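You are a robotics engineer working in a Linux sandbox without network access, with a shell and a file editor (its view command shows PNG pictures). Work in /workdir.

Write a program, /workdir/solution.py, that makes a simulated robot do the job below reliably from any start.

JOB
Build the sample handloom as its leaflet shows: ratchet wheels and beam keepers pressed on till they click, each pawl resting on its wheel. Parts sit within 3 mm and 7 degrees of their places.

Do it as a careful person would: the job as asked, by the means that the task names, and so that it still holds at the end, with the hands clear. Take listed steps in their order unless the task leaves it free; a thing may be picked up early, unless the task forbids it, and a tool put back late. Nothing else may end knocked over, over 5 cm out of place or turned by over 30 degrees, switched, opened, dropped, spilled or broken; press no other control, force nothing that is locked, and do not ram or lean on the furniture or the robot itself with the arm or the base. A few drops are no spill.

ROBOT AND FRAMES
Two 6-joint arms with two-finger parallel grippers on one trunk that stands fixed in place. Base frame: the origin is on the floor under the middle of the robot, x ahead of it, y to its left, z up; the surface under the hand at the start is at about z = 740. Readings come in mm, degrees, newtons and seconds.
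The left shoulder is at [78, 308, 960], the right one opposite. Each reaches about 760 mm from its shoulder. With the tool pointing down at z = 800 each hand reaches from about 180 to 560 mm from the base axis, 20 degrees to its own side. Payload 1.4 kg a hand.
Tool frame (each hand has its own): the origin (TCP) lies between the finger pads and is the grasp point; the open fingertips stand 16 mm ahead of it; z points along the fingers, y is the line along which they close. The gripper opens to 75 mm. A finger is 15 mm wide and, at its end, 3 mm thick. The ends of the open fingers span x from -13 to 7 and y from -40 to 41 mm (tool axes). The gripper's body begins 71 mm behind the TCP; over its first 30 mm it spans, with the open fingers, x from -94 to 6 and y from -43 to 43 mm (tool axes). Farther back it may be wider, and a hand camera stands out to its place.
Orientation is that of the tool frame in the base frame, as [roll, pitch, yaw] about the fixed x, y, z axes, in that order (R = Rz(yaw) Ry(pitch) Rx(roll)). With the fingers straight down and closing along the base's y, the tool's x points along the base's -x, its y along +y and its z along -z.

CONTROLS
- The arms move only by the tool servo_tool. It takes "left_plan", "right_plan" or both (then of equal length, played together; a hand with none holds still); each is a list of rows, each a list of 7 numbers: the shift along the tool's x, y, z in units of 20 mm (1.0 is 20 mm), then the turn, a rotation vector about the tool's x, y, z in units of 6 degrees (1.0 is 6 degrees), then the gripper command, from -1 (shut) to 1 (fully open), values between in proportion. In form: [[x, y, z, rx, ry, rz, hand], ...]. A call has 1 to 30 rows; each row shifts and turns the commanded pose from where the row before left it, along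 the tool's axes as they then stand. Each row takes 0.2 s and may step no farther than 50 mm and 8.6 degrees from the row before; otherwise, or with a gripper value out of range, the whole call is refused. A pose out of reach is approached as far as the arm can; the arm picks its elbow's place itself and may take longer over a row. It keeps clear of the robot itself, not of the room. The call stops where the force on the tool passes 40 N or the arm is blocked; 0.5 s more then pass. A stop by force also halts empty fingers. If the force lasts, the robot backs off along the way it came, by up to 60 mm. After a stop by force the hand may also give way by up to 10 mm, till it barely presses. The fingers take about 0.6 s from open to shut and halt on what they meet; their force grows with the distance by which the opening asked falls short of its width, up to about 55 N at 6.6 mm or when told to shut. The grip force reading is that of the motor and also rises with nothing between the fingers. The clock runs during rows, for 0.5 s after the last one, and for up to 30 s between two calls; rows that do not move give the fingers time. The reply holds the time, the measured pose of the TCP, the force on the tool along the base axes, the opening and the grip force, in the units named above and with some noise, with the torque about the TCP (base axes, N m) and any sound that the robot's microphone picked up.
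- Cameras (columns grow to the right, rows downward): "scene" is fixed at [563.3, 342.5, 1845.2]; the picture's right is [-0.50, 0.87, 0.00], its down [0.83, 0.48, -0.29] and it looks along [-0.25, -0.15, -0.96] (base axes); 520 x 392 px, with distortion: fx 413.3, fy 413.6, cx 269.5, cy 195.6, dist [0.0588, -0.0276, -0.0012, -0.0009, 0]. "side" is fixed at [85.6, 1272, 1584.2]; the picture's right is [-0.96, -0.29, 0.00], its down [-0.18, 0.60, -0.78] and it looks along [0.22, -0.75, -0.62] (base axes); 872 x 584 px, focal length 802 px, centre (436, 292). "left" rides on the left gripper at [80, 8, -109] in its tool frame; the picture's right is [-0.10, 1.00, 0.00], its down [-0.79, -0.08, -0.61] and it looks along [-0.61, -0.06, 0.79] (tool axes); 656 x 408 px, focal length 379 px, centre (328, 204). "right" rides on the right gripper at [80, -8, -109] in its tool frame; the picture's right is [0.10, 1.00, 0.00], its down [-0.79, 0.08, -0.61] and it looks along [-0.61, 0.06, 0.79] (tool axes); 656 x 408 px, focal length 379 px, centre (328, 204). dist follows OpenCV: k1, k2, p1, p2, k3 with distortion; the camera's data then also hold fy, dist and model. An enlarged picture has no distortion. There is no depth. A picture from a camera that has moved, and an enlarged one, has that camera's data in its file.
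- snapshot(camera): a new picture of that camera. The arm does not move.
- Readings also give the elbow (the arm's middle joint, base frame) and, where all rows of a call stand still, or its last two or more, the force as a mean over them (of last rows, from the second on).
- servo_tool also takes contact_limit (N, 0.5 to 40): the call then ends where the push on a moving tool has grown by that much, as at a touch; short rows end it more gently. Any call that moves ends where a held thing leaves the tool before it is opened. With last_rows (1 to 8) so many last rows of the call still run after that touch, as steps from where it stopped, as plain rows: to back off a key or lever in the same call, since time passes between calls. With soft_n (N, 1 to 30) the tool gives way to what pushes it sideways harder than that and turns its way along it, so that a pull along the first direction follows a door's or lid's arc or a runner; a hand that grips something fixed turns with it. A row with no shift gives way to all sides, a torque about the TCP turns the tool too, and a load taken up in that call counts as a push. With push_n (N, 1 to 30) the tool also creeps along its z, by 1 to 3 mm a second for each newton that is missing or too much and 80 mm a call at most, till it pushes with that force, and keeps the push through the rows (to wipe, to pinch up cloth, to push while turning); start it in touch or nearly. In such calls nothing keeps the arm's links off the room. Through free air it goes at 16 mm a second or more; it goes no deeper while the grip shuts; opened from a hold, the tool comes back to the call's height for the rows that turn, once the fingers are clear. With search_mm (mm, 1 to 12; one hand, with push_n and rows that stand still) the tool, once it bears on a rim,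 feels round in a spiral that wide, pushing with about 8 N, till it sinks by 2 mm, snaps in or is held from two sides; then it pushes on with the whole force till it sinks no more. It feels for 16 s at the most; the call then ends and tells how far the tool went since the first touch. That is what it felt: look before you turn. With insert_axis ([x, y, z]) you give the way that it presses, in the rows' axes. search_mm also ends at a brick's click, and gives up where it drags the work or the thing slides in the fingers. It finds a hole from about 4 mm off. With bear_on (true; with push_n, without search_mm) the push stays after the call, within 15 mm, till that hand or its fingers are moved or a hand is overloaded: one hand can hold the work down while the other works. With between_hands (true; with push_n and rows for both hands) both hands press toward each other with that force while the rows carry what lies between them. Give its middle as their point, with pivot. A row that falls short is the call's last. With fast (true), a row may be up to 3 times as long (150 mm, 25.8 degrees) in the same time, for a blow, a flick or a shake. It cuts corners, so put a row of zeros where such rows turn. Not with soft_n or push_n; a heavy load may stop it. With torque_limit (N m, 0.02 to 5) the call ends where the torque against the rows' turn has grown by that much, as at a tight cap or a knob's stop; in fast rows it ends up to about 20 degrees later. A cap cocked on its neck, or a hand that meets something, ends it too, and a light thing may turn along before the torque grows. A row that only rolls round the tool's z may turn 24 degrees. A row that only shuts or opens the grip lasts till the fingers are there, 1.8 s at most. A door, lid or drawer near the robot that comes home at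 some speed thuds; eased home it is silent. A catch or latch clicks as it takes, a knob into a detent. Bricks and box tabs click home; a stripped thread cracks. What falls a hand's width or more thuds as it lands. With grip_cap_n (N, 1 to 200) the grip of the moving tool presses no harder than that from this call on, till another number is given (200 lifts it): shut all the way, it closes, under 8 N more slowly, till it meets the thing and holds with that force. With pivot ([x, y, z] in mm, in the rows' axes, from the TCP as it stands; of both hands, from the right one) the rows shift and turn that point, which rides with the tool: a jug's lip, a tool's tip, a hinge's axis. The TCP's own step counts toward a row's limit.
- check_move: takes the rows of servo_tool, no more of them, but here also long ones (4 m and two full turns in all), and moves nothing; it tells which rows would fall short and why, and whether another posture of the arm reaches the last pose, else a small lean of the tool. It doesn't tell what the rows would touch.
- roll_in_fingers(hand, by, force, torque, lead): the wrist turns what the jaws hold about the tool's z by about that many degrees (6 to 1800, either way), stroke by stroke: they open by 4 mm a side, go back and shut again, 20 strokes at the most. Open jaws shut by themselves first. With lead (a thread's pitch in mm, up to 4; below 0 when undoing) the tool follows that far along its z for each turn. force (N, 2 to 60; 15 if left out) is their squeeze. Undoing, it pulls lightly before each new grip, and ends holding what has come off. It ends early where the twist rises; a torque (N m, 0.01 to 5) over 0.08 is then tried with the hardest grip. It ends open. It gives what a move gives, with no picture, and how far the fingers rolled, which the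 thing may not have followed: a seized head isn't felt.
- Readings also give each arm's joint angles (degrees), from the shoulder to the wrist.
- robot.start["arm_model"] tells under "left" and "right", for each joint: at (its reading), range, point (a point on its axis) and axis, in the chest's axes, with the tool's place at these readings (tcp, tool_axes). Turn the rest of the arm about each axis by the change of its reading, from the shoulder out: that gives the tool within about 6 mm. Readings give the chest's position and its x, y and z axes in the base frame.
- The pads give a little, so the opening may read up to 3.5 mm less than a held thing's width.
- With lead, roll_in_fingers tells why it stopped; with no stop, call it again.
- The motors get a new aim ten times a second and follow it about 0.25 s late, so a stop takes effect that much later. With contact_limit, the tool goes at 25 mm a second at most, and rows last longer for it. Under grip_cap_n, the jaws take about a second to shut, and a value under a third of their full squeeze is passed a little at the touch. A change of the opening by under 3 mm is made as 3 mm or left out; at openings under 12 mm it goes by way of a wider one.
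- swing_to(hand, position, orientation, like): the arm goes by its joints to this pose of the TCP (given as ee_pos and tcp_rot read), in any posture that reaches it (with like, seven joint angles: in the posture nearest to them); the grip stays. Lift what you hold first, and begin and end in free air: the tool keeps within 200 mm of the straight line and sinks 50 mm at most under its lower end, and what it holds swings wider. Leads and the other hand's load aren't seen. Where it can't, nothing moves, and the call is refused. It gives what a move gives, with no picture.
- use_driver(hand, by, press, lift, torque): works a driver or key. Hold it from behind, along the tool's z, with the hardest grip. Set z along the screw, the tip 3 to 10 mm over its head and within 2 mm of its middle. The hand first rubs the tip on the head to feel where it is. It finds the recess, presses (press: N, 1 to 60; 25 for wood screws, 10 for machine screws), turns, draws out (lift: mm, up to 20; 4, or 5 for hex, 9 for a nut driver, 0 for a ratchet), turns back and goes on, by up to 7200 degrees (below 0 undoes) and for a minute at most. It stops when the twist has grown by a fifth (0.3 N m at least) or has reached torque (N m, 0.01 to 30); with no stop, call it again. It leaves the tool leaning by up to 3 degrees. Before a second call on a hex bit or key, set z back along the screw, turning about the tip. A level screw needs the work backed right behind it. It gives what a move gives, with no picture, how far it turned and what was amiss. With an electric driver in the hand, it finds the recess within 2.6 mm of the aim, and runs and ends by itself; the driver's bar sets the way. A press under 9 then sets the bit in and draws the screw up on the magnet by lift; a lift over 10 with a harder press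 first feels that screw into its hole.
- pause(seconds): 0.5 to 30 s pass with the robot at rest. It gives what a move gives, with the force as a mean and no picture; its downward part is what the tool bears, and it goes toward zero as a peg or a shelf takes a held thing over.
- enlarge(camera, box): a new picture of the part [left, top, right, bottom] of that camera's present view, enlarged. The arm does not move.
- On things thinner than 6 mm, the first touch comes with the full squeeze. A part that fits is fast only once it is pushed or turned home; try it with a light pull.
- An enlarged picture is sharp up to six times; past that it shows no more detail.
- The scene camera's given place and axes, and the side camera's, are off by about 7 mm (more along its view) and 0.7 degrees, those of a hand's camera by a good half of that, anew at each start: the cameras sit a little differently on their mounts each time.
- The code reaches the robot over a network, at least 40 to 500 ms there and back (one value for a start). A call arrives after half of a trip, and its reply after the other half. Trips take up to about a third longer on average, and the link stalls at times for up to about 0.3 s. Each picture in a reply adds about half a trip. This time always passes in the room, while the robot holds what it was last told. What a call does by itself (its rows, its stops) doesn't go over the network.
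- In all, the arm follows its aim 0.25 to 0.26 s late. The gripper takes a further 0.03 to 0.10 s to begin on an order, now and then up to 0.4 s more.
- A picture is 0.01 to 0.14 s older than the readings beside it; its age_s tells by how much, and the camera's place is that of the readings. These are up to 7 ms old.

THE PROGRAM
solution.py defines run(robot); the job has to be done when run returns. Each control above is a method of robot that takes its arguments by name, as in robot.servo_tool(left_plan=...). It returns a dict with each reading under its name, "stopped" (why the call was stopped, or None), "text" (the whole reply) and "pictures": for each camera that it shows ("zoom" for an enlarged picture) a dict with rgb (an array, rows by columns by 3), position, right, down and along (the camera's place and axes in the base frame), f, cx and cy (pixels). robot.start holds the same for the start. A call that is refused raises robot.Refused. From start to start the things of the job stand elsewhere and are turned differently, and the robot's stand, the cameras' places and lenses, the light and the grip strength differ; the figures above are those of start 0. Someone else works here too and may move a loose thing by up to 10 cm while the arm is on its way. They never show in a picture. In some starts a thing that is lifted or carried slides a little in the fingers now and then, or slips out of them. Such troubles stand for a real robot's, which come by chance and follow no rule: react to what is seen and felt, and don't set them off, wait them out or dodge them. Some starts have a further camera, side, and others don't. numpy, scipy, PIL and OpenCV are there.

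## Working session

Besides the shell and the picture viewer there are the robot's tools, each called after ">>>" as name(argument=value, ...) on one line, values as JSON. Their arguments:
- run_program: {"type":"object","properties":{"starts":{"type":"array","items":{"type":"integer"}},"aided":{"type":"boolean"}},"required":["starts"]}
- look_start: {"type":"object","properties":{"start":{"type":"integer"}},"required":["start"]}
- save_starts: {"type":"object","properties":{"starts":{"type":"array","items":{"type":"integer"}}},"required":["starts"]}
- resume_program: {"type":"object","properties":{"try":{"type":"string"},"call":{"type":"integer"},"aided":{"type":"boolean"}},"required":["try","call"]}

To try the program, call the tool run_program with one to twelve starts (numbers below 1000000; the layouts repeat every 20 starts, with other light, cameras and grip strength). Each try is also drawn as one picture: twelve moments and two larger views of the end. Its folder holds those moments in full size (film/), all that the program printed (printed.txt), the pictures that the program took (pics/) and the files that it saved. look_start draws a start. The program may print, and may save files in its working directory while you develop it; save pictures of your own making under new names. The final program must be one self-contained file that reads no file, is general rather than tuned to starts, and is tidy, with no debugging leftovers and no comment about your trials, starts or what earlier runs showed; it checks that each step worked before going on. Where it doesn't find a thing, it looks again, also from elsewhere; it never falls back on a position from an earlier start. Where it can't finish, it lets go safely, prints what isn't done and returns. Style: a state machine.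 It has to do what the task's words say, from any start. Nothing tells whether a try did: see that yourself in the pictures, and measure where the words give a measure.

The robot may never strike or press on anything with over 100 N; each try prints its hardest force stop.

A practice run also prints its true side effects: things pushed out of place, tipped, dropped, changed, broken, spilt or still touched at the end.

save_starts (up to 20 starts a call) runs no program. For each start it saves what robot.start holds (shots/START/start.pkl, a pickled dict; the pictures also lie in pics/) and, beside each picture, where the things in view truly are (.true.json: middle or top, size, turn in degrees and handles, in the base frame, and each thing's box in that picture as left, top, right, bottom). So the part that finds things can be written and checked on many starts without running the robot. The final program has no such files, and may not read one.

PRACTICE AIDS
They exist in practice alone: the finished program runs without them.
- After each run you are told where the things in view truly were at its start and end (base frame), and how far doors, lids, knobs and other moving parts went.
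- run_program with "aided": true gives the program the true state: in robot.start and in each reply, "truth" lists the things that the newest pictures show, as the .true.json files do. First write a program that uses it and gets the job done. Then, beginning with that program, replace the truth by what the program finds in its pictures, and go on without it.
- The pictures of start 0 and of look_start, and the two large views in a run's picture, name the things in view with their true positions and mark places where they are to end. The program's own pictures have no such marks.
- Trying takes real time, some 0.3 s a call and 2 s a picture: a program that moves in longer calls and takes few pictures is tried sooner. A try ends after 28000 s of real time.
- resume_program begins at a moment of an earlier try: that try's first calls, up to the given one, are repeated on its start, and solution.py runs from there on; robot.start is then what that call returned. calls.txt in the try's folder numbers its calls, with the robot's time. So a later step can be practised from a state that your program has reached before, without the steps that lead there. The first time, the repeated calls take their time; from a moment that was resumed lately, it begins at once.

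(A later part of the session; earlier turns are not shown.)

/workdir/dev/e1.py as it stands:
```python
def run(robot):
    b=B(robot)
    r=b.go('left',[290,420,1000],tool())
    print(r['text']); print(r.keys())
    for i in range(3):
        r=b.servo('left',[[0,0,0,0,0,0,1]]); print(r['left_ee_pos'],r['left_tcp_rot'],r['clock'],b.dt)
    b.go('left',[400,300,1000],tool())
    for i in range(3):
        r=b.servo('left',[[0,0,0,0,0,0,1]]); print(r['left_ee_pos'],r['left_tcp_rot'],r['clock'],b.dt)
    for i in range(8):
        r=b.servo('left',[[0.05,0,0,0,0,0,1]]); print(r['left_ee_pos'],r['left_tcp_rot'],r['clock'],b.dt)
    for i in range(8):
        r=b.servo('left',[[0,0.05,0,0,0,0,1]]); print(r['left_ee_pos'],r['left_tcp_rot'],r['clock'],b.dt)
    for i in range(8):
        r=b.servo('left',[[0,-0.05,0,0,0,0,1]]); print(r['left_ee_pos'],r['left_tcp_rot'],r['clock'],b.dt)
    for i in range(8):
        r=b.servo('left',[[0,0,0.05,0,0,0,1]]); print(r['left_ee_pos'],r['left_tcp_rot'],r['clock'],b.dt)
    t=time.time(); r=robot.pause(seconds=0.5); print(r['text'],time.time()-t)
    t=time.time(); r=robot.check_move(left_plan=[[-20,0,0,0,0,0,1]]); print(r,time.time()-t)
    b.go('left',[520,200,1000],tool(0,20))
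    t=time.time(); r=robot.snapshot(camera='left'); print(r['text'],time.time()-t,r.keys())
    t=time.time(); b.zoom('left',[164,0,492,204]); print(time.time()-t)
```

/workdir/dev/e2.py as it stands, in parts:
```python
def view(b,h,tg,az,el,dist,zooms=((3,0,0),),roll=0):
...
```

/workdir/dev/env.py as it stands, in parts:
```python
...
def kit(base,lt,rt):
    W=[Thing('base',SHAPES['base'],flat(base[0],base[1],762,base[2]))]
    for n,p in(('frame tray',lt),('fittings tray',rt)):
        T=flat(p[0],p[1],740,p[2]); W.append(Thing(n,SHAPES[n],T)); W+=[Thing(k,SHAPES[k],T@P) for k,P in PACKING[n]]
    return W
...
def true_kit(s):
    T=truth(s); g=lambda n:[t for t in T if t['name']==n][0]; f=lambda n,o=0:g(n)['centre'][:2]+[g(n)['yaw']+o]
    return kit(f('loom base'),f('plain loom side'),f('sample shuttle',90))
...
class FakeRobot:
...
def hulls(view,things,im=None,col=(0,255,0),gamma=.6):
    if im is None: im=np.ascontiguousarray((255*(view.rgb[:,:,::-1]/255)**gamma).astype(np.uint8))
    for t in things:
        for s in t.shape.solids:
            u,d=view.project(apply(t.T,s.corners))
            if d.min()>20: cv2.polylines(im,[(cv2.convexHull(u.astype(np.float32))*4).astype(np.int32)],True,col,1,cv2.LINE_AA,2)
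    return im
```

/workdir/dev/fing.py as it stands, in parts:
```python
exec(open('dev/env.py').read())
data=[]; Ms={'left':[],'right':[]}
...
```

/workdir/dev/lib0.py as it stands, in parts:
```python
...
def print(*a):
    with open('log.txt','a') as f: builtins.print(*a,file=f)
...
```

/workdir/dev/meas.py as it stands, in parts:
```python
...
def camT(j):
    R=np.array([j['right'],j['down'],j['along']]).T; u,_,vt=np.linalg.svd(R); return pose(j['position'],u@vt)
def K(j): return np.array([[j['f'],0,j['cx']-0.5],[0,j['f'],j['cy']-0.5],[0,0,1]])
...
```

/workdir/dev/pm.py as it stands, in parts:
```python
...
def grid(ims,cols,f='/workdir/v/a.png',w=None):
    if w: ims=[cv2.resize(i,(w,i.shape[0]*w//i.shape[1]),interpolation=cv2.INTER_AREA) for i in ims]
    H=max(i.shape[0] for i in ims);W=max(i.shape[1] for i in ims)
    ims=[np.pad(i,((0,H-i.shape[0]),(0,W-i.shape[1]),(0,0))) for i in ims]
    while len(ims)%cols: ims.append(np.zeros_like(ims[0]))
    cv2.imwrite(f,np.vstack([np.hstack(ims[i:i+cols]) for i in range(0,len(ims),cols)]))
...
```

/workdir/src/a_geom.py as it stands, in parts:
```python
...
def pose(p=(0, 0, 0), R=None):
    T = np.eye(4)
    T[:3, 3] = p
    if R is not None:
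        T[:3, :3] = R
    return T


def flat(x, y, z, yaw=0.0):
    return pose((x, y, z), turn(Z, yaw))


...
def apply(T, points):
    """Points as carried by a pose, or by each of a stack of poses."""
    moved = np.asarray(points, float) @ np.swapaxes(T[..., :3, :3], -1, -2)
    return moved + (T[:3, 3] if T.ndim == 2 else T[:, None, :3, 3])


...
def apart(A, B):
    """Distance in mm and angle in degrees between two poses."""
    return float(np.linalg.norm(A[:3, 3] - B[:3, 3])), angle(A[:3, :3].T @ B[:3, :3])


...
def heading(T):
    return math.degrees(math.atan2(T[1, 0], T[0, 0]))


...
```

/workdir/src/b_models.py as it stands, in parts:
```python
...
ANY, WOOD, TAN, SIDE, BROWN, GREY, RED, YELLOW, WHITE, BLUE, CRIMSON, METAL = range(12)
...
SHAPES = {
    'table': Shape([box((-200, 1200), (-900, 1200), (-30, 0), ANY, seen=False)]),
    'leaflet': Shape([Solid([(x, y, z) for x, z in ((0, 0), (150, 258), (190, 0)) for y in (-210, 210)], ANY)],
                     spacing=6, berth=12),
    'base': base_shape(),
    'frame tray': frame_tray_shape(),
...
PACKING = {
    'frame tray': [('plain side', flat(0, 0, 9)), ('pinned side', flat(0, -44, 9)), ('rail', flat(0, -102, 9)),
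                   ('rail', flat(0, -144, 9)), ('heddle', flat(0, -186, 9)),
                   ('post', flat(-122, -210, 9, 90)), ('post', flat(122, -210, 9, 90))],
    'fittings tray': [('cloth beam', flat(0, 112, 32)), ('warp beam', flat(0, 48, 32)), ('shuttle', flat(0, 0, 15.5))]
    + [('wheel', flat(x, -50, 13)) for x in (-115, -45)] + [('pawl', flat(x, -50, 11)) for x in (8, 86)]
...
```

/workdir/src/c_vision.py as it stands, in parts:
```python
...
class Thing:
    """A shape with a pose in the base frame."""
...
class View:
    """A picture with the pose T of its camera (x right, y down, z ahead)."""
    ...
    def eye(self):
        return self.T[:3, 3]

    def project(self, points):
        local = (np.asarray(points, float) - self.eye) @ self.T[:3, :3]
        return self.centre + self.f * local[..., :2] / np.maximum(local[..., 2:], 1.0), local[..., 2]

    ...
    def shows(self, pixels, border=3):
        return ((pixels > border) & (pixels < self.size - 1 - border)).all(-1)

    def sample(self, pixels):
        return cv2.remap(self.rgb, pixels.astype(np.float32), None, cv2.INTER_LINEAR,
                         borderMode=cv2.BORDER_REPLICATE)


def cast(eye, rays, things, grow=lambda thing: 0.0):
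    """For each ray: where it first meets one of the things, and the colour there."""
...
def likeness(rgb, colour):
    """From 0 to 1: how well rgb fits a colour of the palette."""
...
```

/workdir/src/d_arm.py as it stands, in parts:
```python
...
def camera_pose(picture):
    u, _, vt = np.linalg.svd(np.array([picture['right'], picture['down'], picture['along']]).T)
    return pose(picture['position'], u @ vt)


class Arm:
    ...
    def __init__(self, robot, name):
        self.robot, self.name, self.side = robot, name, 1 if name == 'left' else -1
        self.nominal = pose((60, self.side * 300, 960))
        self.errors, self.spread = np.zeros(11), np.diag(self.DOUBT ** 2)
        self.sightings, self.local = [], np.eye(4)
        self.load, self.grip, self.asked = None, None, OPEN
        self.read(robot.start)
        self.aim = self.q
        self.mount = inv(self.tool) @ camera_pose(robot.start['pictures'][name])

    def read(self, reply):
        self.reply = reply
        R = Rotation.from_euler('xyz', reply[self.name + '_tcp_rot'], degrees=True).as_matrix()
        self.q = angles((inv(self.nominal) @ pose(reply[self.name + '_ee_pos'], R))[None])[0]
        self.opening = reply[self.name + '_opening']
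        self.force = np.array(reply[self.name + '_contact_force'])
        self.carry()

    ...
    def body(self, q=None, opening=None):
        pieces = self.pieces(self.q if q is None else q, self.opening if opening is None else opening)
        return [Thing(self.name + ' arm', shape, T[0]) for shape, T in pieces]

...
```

View /workdir/v/b.png

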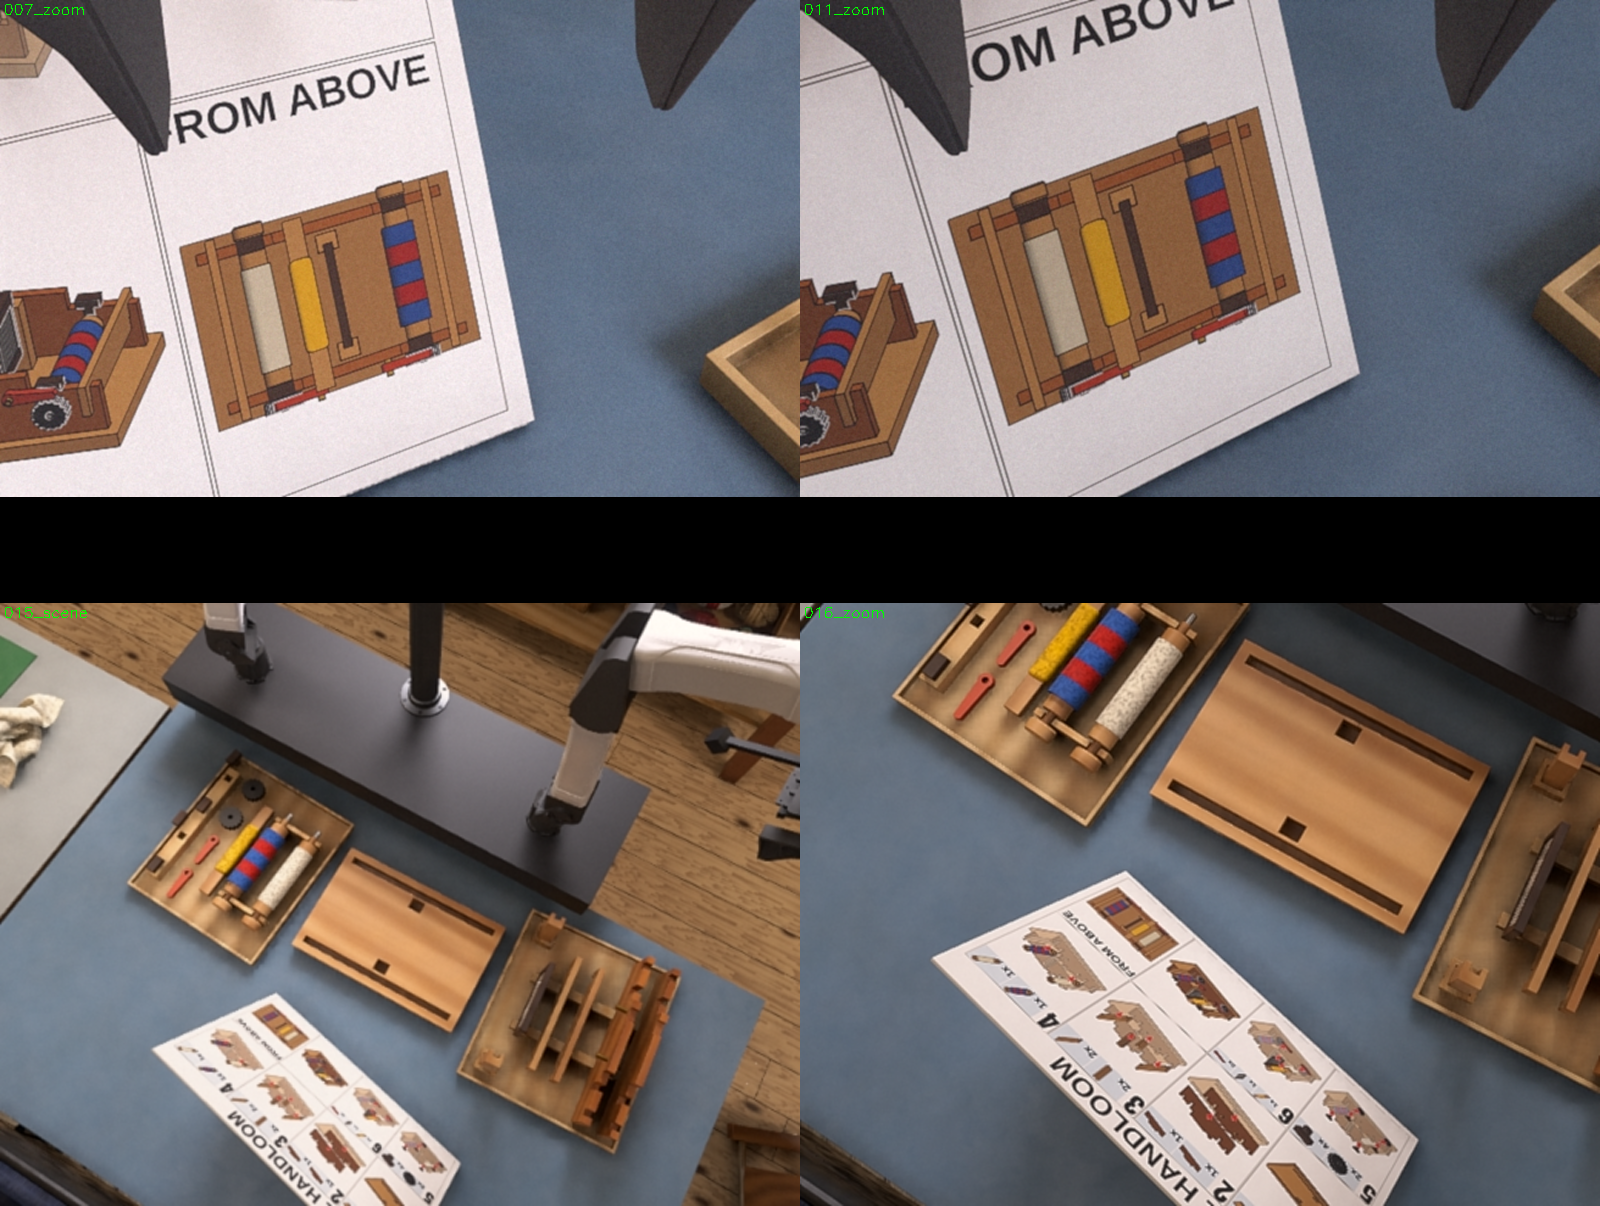

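View /workdir/v/a.png

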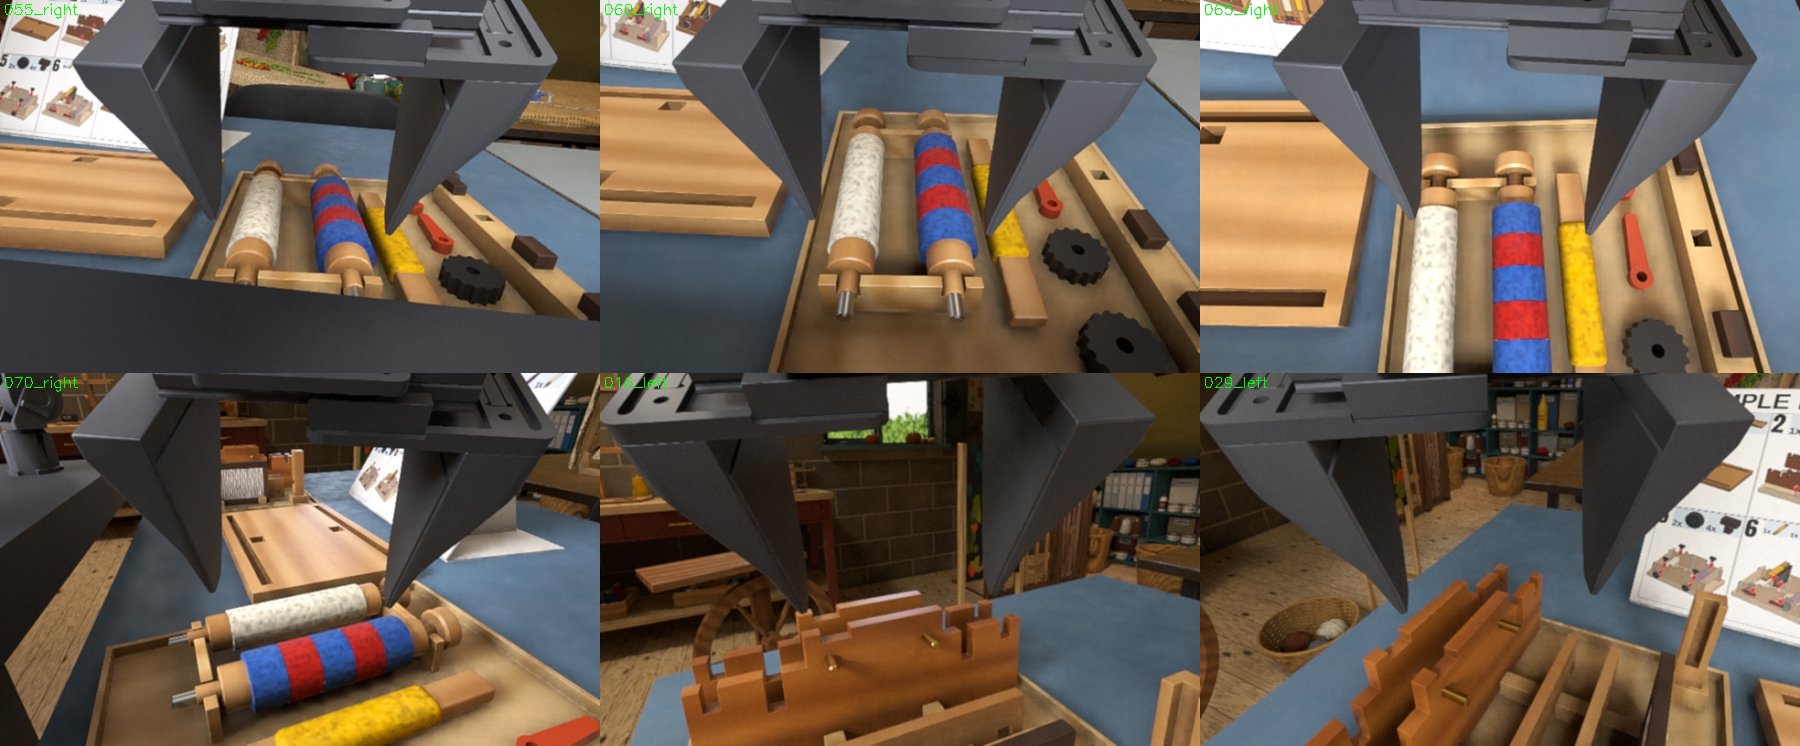

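```bash
cd /workdir && cat > dev/t.py <<'E'
exec(open('dev/env.py').read())
ims=[]
for s in range(20):
    S=FakeRobot(s).start; p=S['pictures']['scene']; W=true_kit(s)
    g=lambda n:[t for t in W if t.name==n][0]
    f=lambda n:'%4d %4d %4d'%(*g(n).T[:2,3],heading(g(n).T))
    print(s,np.round(p['position']),round(p['f']),'|',f('base'),'|',f('frame tray'),'|',f('fittings tray'),'|',np.round(S['left_ee_pos']),np.round(S['right_ee_pos']))
    im=p['rgb'][:,:,::-1].copy(); cv2.putText(im,str(s),(5,25),0,.9,(0,255,0),2); ims.append(im)
grid(ims,5,w=390)
E
python3 dev/t.py
```

```text
0 [ 563.  342. 1845.] 413 |  345  172  -89 |  325  614    3 |  352 -171   -3 | [291. 423. 961.] [ 324. -222.  962.]
1 [  51.  357. 2159.] 528 |  432  161  -87 |  386  608   -3 |  375 -185    5 | [289. 422. 960.] [ 316. -236. 1017.]
2 [ 222.  234. 1848.] 440 |  451  114  -93 |  423  559    6 |  450 -240    0 | [298. 400. 960.] [ 320. -231.  962.]
3 [ 333.  531. 2224.] 470 |  343  245 -175 |  345  713   -9 |  360  -66   -8 | [256. 470. 962.] [ 318. -108.  963.]
4 [ 445.  122. 1860.] 367 |  420  212  -89 |  397  653   -5 |  393 -145    2 | [277. 446. 960.] [ 337. -204.  961.]
5 [  65.  650. 2101.] 528 |  482  307  -89 |  436  741    2 |  418  -42   -2 | [ 240.  486. 1022.] [321. -87. 961.]
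6 [-122.  249. 2245.] 491 |  402  313  -90 |  315  746    3 |  354  -30   -4 | [284. 568. 962.] [ 285. -425.  959.]
7 [ -34.  453. 2133.] 528 |  372  260  -90 |  328  698    3 |  347  -89   -4 | [258. 473. 961.] [ 352. -175.  962.]
8 [ -86.  453. 2116.] 528 |  413  201 -174 |  350  619    1 |  366 -137   -2 | [276. 440. 962.] [ 283. -178.  998.]
9 [ 448.  117. 1852.] 380 |  421  214  -86 |  389  659   -3 |  421 -133    0 | [272. 449. 960.] [ 344. -194.  961.]
10 [ 287.  320. 1860.] 356 |  343  262  -90 |  368  697    0 |  346  -81   -3 | [254. 476. 962.] [319. -94. 961.]
11 [ 620.  343. 1868.] 357 |  536  208  -88 |  453  665   10 |  482 -124    0 | [264. 458. 961.] [ 298. -150. 1011.]
12 [ -60.  299. 2258.] 512 |  341  250 -178 |  301  682    4 |  350  -70   -3 | [253. 473. 961.] [ 268. -451.  988.]
13 [  43.  -76. 1884.] 519 |  418  177  -88 |  455  608    1 |  409 -169    2 | [283. 429. 961.] [ 234. -491.  989.]
14 [ 580.  182. 1985.] 360 |  421  236  166 |  417  708    2 |  423  -84    5 | [260. 467. 994.] [ 265. -459.  961.]
15 [  97.  357. 1824.] 414 |  409  261  -93 |  371  701   -1 |  364  -84    4 | [246. 482. 961.] [ 312. -119.  961.]
16 [ 524.  -18. 1976.] 434 |  490  195  -12 |  503  632   -6 |  466 -133    0 | [272. 444. 960.] [ 248. -479.  961.]
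17 [  46.  248. 1954.] 369 |  372  260  -90 |  363  714   -6 |  321  -88    5 | [254. 471. 961.] [ 268. -452. 1004.]
18 [ 132.  603. 1815.] 375 |  333  317  -83 |  362  766   -2 |  332  -27    2 | [276. 574. 961.] [269. -43. 962.]
19 [ -59.  505. 2105.] 528 |  401  161  -91 |  345  606    0 |  308 -192   -3 | [296. 411. 959.] [ 318. -233.  962.]
```

View /workdir/v/a.png

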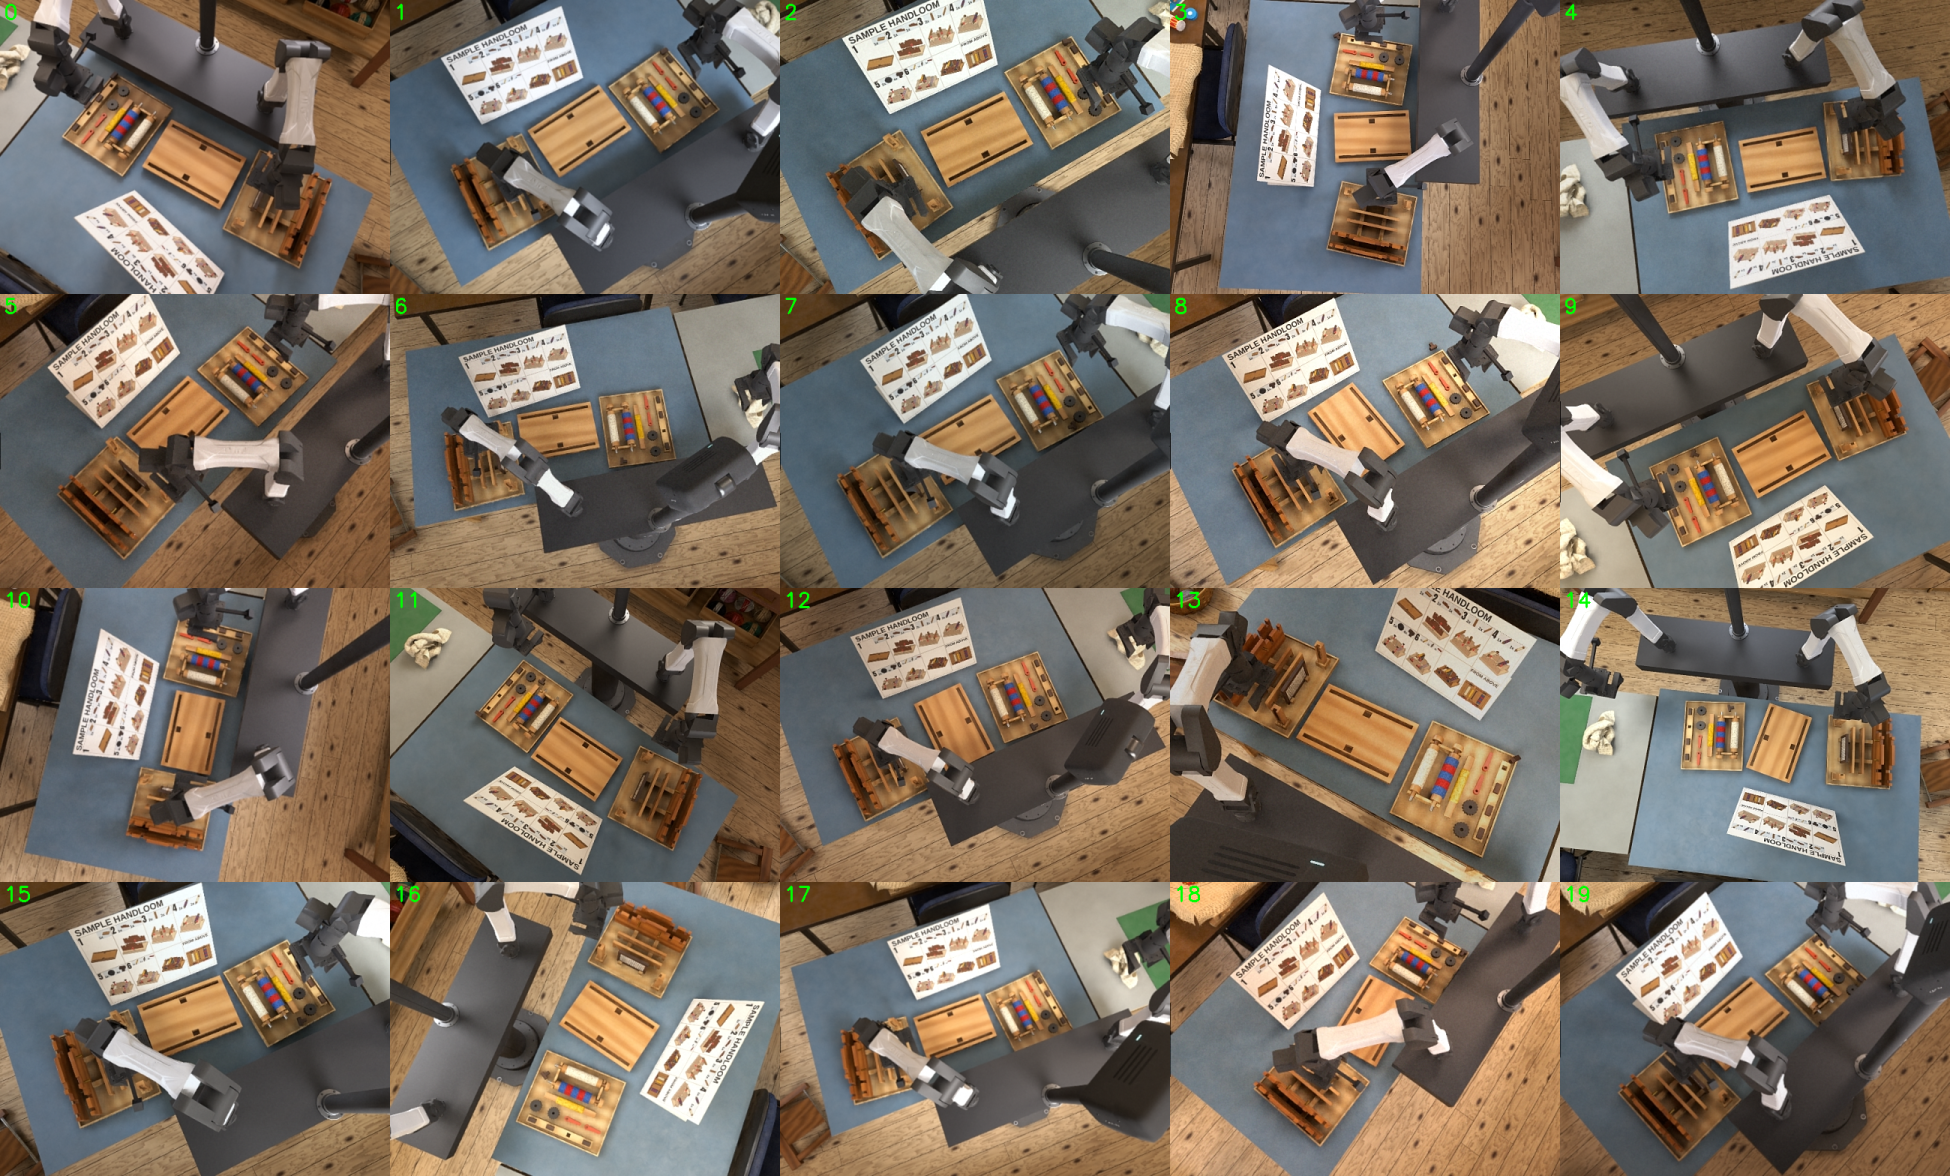

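```bash
cd /workdir && cat >> src/c_vision.py <<'E'


def stencil(group, T, eye, level, cell, half):
    """The colours of a group of shapes at the pose T, as the eye sees them against a level, round T."""
    labels = np.zeros((2 * half + 1, 2 * half + 1), np.uint8)
    solids = [(apply(T @ local, s.corners), s.colour) for shape, local in group for s in shape.solids]
    for corners, colour in sorted(solids, key=lambda s: s[0][:, 2].max()):
        cells = ((eye + (corners - eye) * (level - eye[2]) / (corners[:, 2:] - eye[2]) - T[:3, 3])[:, :2] / cell + half)
        cv2.fillConvexPoly(labels, cv2.convexHull((cells * 8).astype(np.int32)), int(colour), shift=3)
    return labels


def hunt(view, group, screens, centre, span, cell, yaws, count):
    """Scores and poses of the likeliest places, by its colours, of a group of shapes that stands level.

    It is sought up to span from centre in x and y, wherever the screens don't hide the view."""
    corners = np.vstack([apply(local, shape.corners) for shape, local in group])
    half = int(1.25 * np.linalg.norm(corners, axis=1).max() / cell) + 4
    level = centre[2] + np.median(corners[:, 2])
    steps = [cell * np.arange(-n, n + 1) for n in (np.array(span) / cell).astype(int) + half]
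    points = np.stack(np.broadcast_arrays(centre[0] + steps[0], centre[1] + steps[1][:, None], level), -1)
    pixels, depth = view.project(points)
    seen = view.shows(pixels) & (depth > 40)
    seen[seen] = cast(view.eye, points[seen] - view.eye, screens, lambda t: max(t.shape.fringe, 0))[0] > 1
    rgb = view.sample(pixels)
    colours = {s.colour for shape, _ in group for s in shape.solids} - {ANY, METAL}
    votes = {c: ((likeness(rgb, c) - 0.4) * seen).astype(np.float32) for c in colours}
    found = []
    for yaw in yaws:
        labels = stencil(group, flat(*centre, yaw), view.eye, level, cell, half)
        rim = cv2.dilate(labels, np.ones((3, 3), np.uint8), iterations=3) * (labels == 0)
        score, total = 0.0, 0.0
        for colour in colours:
            for sign, cells in ((1, labels == colour), (-2, rim == colour)):
                if cells.any():
                    kernel = cells.astype(np.float32) * np.float32(sign / math.sqrt(cells.sum()))
                    score, total = score + cv2.matchTemplate(votes[colour], kernel, cv2.TM_CCORR), total + np.abs(kernel).sum()
        peaks = np.argwhere(score >= cv2.dilate(score, np.ones((7, 7), np.uint8)))
        for i, j in peaks[np.argsort(-score[tuple(peaks.T)])[:count]]:
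            found.append((2 * score[i, j] / total, flat(*points[i + half, j + half, :2], centre[2], yaw)))
    best = []
    for score, T in sorted(found, key=lambda f: -f[0]):
        if len(best) < count and all(apart(T, other)[0] > 6 * cell or apart(T, other)[1] > 40 for _, other in best):
            best.append((score, T))
    return best
E
sed -i "s/Solid(\[(x, y, z) for x, z in ((0, 0), (150, 258), (190, 0)) for y in (-210, 210)\], ANY)/Solid([(x, y, z) for x, z in ((0, 0), (150, 258), (190, 0)) for y in (-210, 210)], WHITE)/" src/b_models.py
cat > dev/t.py <<'E'
exec(open('dev/env.py').read())
ims=[]
def undist(p):
    Km=np.array([[p['f'],0,p['cx']-.5],[0,p.get('fy',p['f']),p['cy']-.5],[0,0,1]])
    q=dict(p); q['rgb']=cv2.undistort(p['rgb'],Km,np.array(p.get('dist',[0]*5)),None,K(p)); return q
for s in range(20):
    R=FakeRobot(s); S=R.start; p=S['pictures']['scene']; W=true_kit(s)
    v=View(undist(p),camT(p)); arms=[Arm(R,n) for n in('left','right')]
    screens=[t for a in arms for t in a.body()]+[Thing('trunk',TRUNK,pose())]
    out=[];t0=time.time();found=[]
    for n in('fittings tray','frame tray','base','leaflet'):
        group=[(SHAPES[n],pose())]+[(SHAPES[k],P) for k,P in PACKING.get(n,[])]
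        z=762 if n=='base' else 740
        c=hunt(v,group,screens,(500,250,z),(350,750),8,range(0,180 if n=='base' else 360,8),3)
        c2=[hunt(v,group,screens,T[:3,3],(50,50),4,heading(T)+np.arange(-8,9,2),1)[0] for _,T in c]
        sc,T=max(c2,key=lambda c:c[0])
        th=[Thing(n,sh,T@P) for sh,P in group]; found+=th; screens=screens+th
        tr=[t for t in W if t.name==n]
        e=(T[:2,3]-tr[0].T[:2,3],(heading(T)-heading(tr[0].T)+90)%180-90 if n=='base' else heading(T)-heading(tr[0].T)) if tr else (T[:2,3],heading(T))
        out.append('%4d %4d %4d %s'%(*e[0],e[1],np.round([x[0] for x in c2],2)))
    print(s,' | '.join(out),'%.1f'%(time.time()-t0))
    ims.append(hulls(v,[t for t in found if t.shape in [SHAPES[k] for k in('fittings tray','frame tray','base','leaflet')]],gamma=1))
grid(ims,5,w=390)
E
python3 dev/t.py
```

```text
0   -4   13    1 [0.58 0.18 0.13] |  -57 -428   87 [0.54 0.57 0.53] |   -5   14   -1 [0.5  0.41 0.36] |  572  250  -10 [0.41 0.3  0.32] 3.8
1    9   15   -1 [0.63 0.2  0.23] |  182 -422  -80 [0.44 0.5  0.44] |    8   13    1 [0.4  0.4  0.41] |  636  262   -4 [0.44 0.35 0.3 ] 4.1
2   10   14    2 [0.54 0.18 0.17] |  157 -429  -95 [0.48 0.48 0.39] |    1   16    3 [0.5  0.35 0.35] |  664  142   -2 [0.4  0.4  0.31] 4.3
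3    4  -12    0 [0.59 0.2  0.17] |    3  -11   -1 [0.64 0.53 0.51] |    1  -15    1 [0.77 0.75 0.42] |  584  246    0 [0.46 0.35 0.34] 3.7
4   -1   -1    0 [0.61 0.21 0.22] |  111 -447  -84 [0.56 0.55 0.45] |   -4   -6   -1 [0.55 0.42 0.43] |  616  162    6 [0.51 0.36 0.32] 4.0
5   30    8    0 [0.47 0.13 0.08] |   24   13    0 [0.63 0.44 0.45] |   26    7   -1 [0.58 0.41 0.43] |  776  322    8 [0.34 0.34 0.31] 4.3
6   18  -24    0 [0.6  0.21 0.21] |   45 -896  173 [0.51 0.51 0.46] |   18  -23    0 [0.72 0.44 0.4 ] |  760  390 -172 [0.43 0.43 0.32] 4.0
7   -7    3    0 [0.57 0.17 0.16] |   -8    0   -1 [0.56 0.4  0.37] |   -8    2    0 [0.48 0.37 0.37] |  564  234    4 [0.42 0.36 0.33] 4.2
8    2    7    0 [0.48 0.14 0.15] |    6    7   -1 [0.44 0.44 0.49] |    3    5    0 [0.56 0.55 0.36] |  832  502  -95 [0.21 0.31 0.23] 3.9
9   -1   -5    0 [0.53 0.15 0.17] |  115 -441  -82 [0.45 0.48 0.47] |  -37  292   84 [0.49 0.5  0.5 ] |  668  122    8 [0.33 0.26 0.26] 4.3
10   -2    7    1 [0.57 0.15 0.1 ] | -120 -431   90 [0.56 0.48 0.54] |   -7    4    0 [0.6  0.42 0.42] |  536  218    0 [0.42 0.32 0.23] 5.0
11   10   -6    2 [0.49 0.14 0.09] |   -1   -7    0 [0.77 0.47 0.46] |    4   -2    0 [0.74 0.52 0.71] |  540 -366  -79 [0.33 0.27 0.42] 4.0
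12   10   -8    0 [0.53 0.1  0.07] |   51 -520  176 [0.48 0.49 0.5 ] |   15  -12    2 [0.45 0.45 0.37] |  752  242  178 [0.31 0.33 0.35] 4.2
13   15    7    0 [0.44 0.09 0.11] |  -39 -654    1 [0.49 0.48 0.35] |   10    5    0 [0.69 0.5  0.5 ] |  760   22   -2 [0.31 0.25 0.29] 4.4
14    1   14   -1 [0.64 0.25 0.19] |   11   10    0 [0.74 0.53 0.53] |    7   10    0 [0.79 0.67 0.37] |  672  310   -8 [0.53 0.35 0.19] 4.2
15   -4    2    0 [0.6  0.19 0.14] |  105 -439  -91 [0.43 0.44 0.44] |   -1    5   -1 [0.37 0.36 0.3 ] |  744  290  180 [0.38 0.4  0.29] 4.2
16   14   11   -2 [0.62 0.23 0.2 ] |   25    6    0 [0.8  0.51 0.5 ] |   22    7   -2 [0.78 0.69 0.46] |  756  194    0 [0.33 0.23 0.23] 3.4
17   15  -14   -1 [0.56 0.18 0.19] |  -83 -468   96 [0.52 0.46 0.48] |   16  -14   -2 [0.42 0.35 0.33] |  580  162    0 [0.29 0.23 0.33] 3.9
18    8  -11    0 [0.38 0.11 0.09] |   14   -8    0 [0.41 0.38 0.37] |   11  -11   -1 [0.36 0.31 0.31] |  760  338   86 [0.18 0.25 0.27] 4.0
19    8   10    1 [0.52 0.11 0.13] |   -1    8    0 [0.51 0.36 0.34] |   -1    5    1 [0.54 0.44 0.49] |  568  190    0 [0.3  0.35 0.28] 3.8
```

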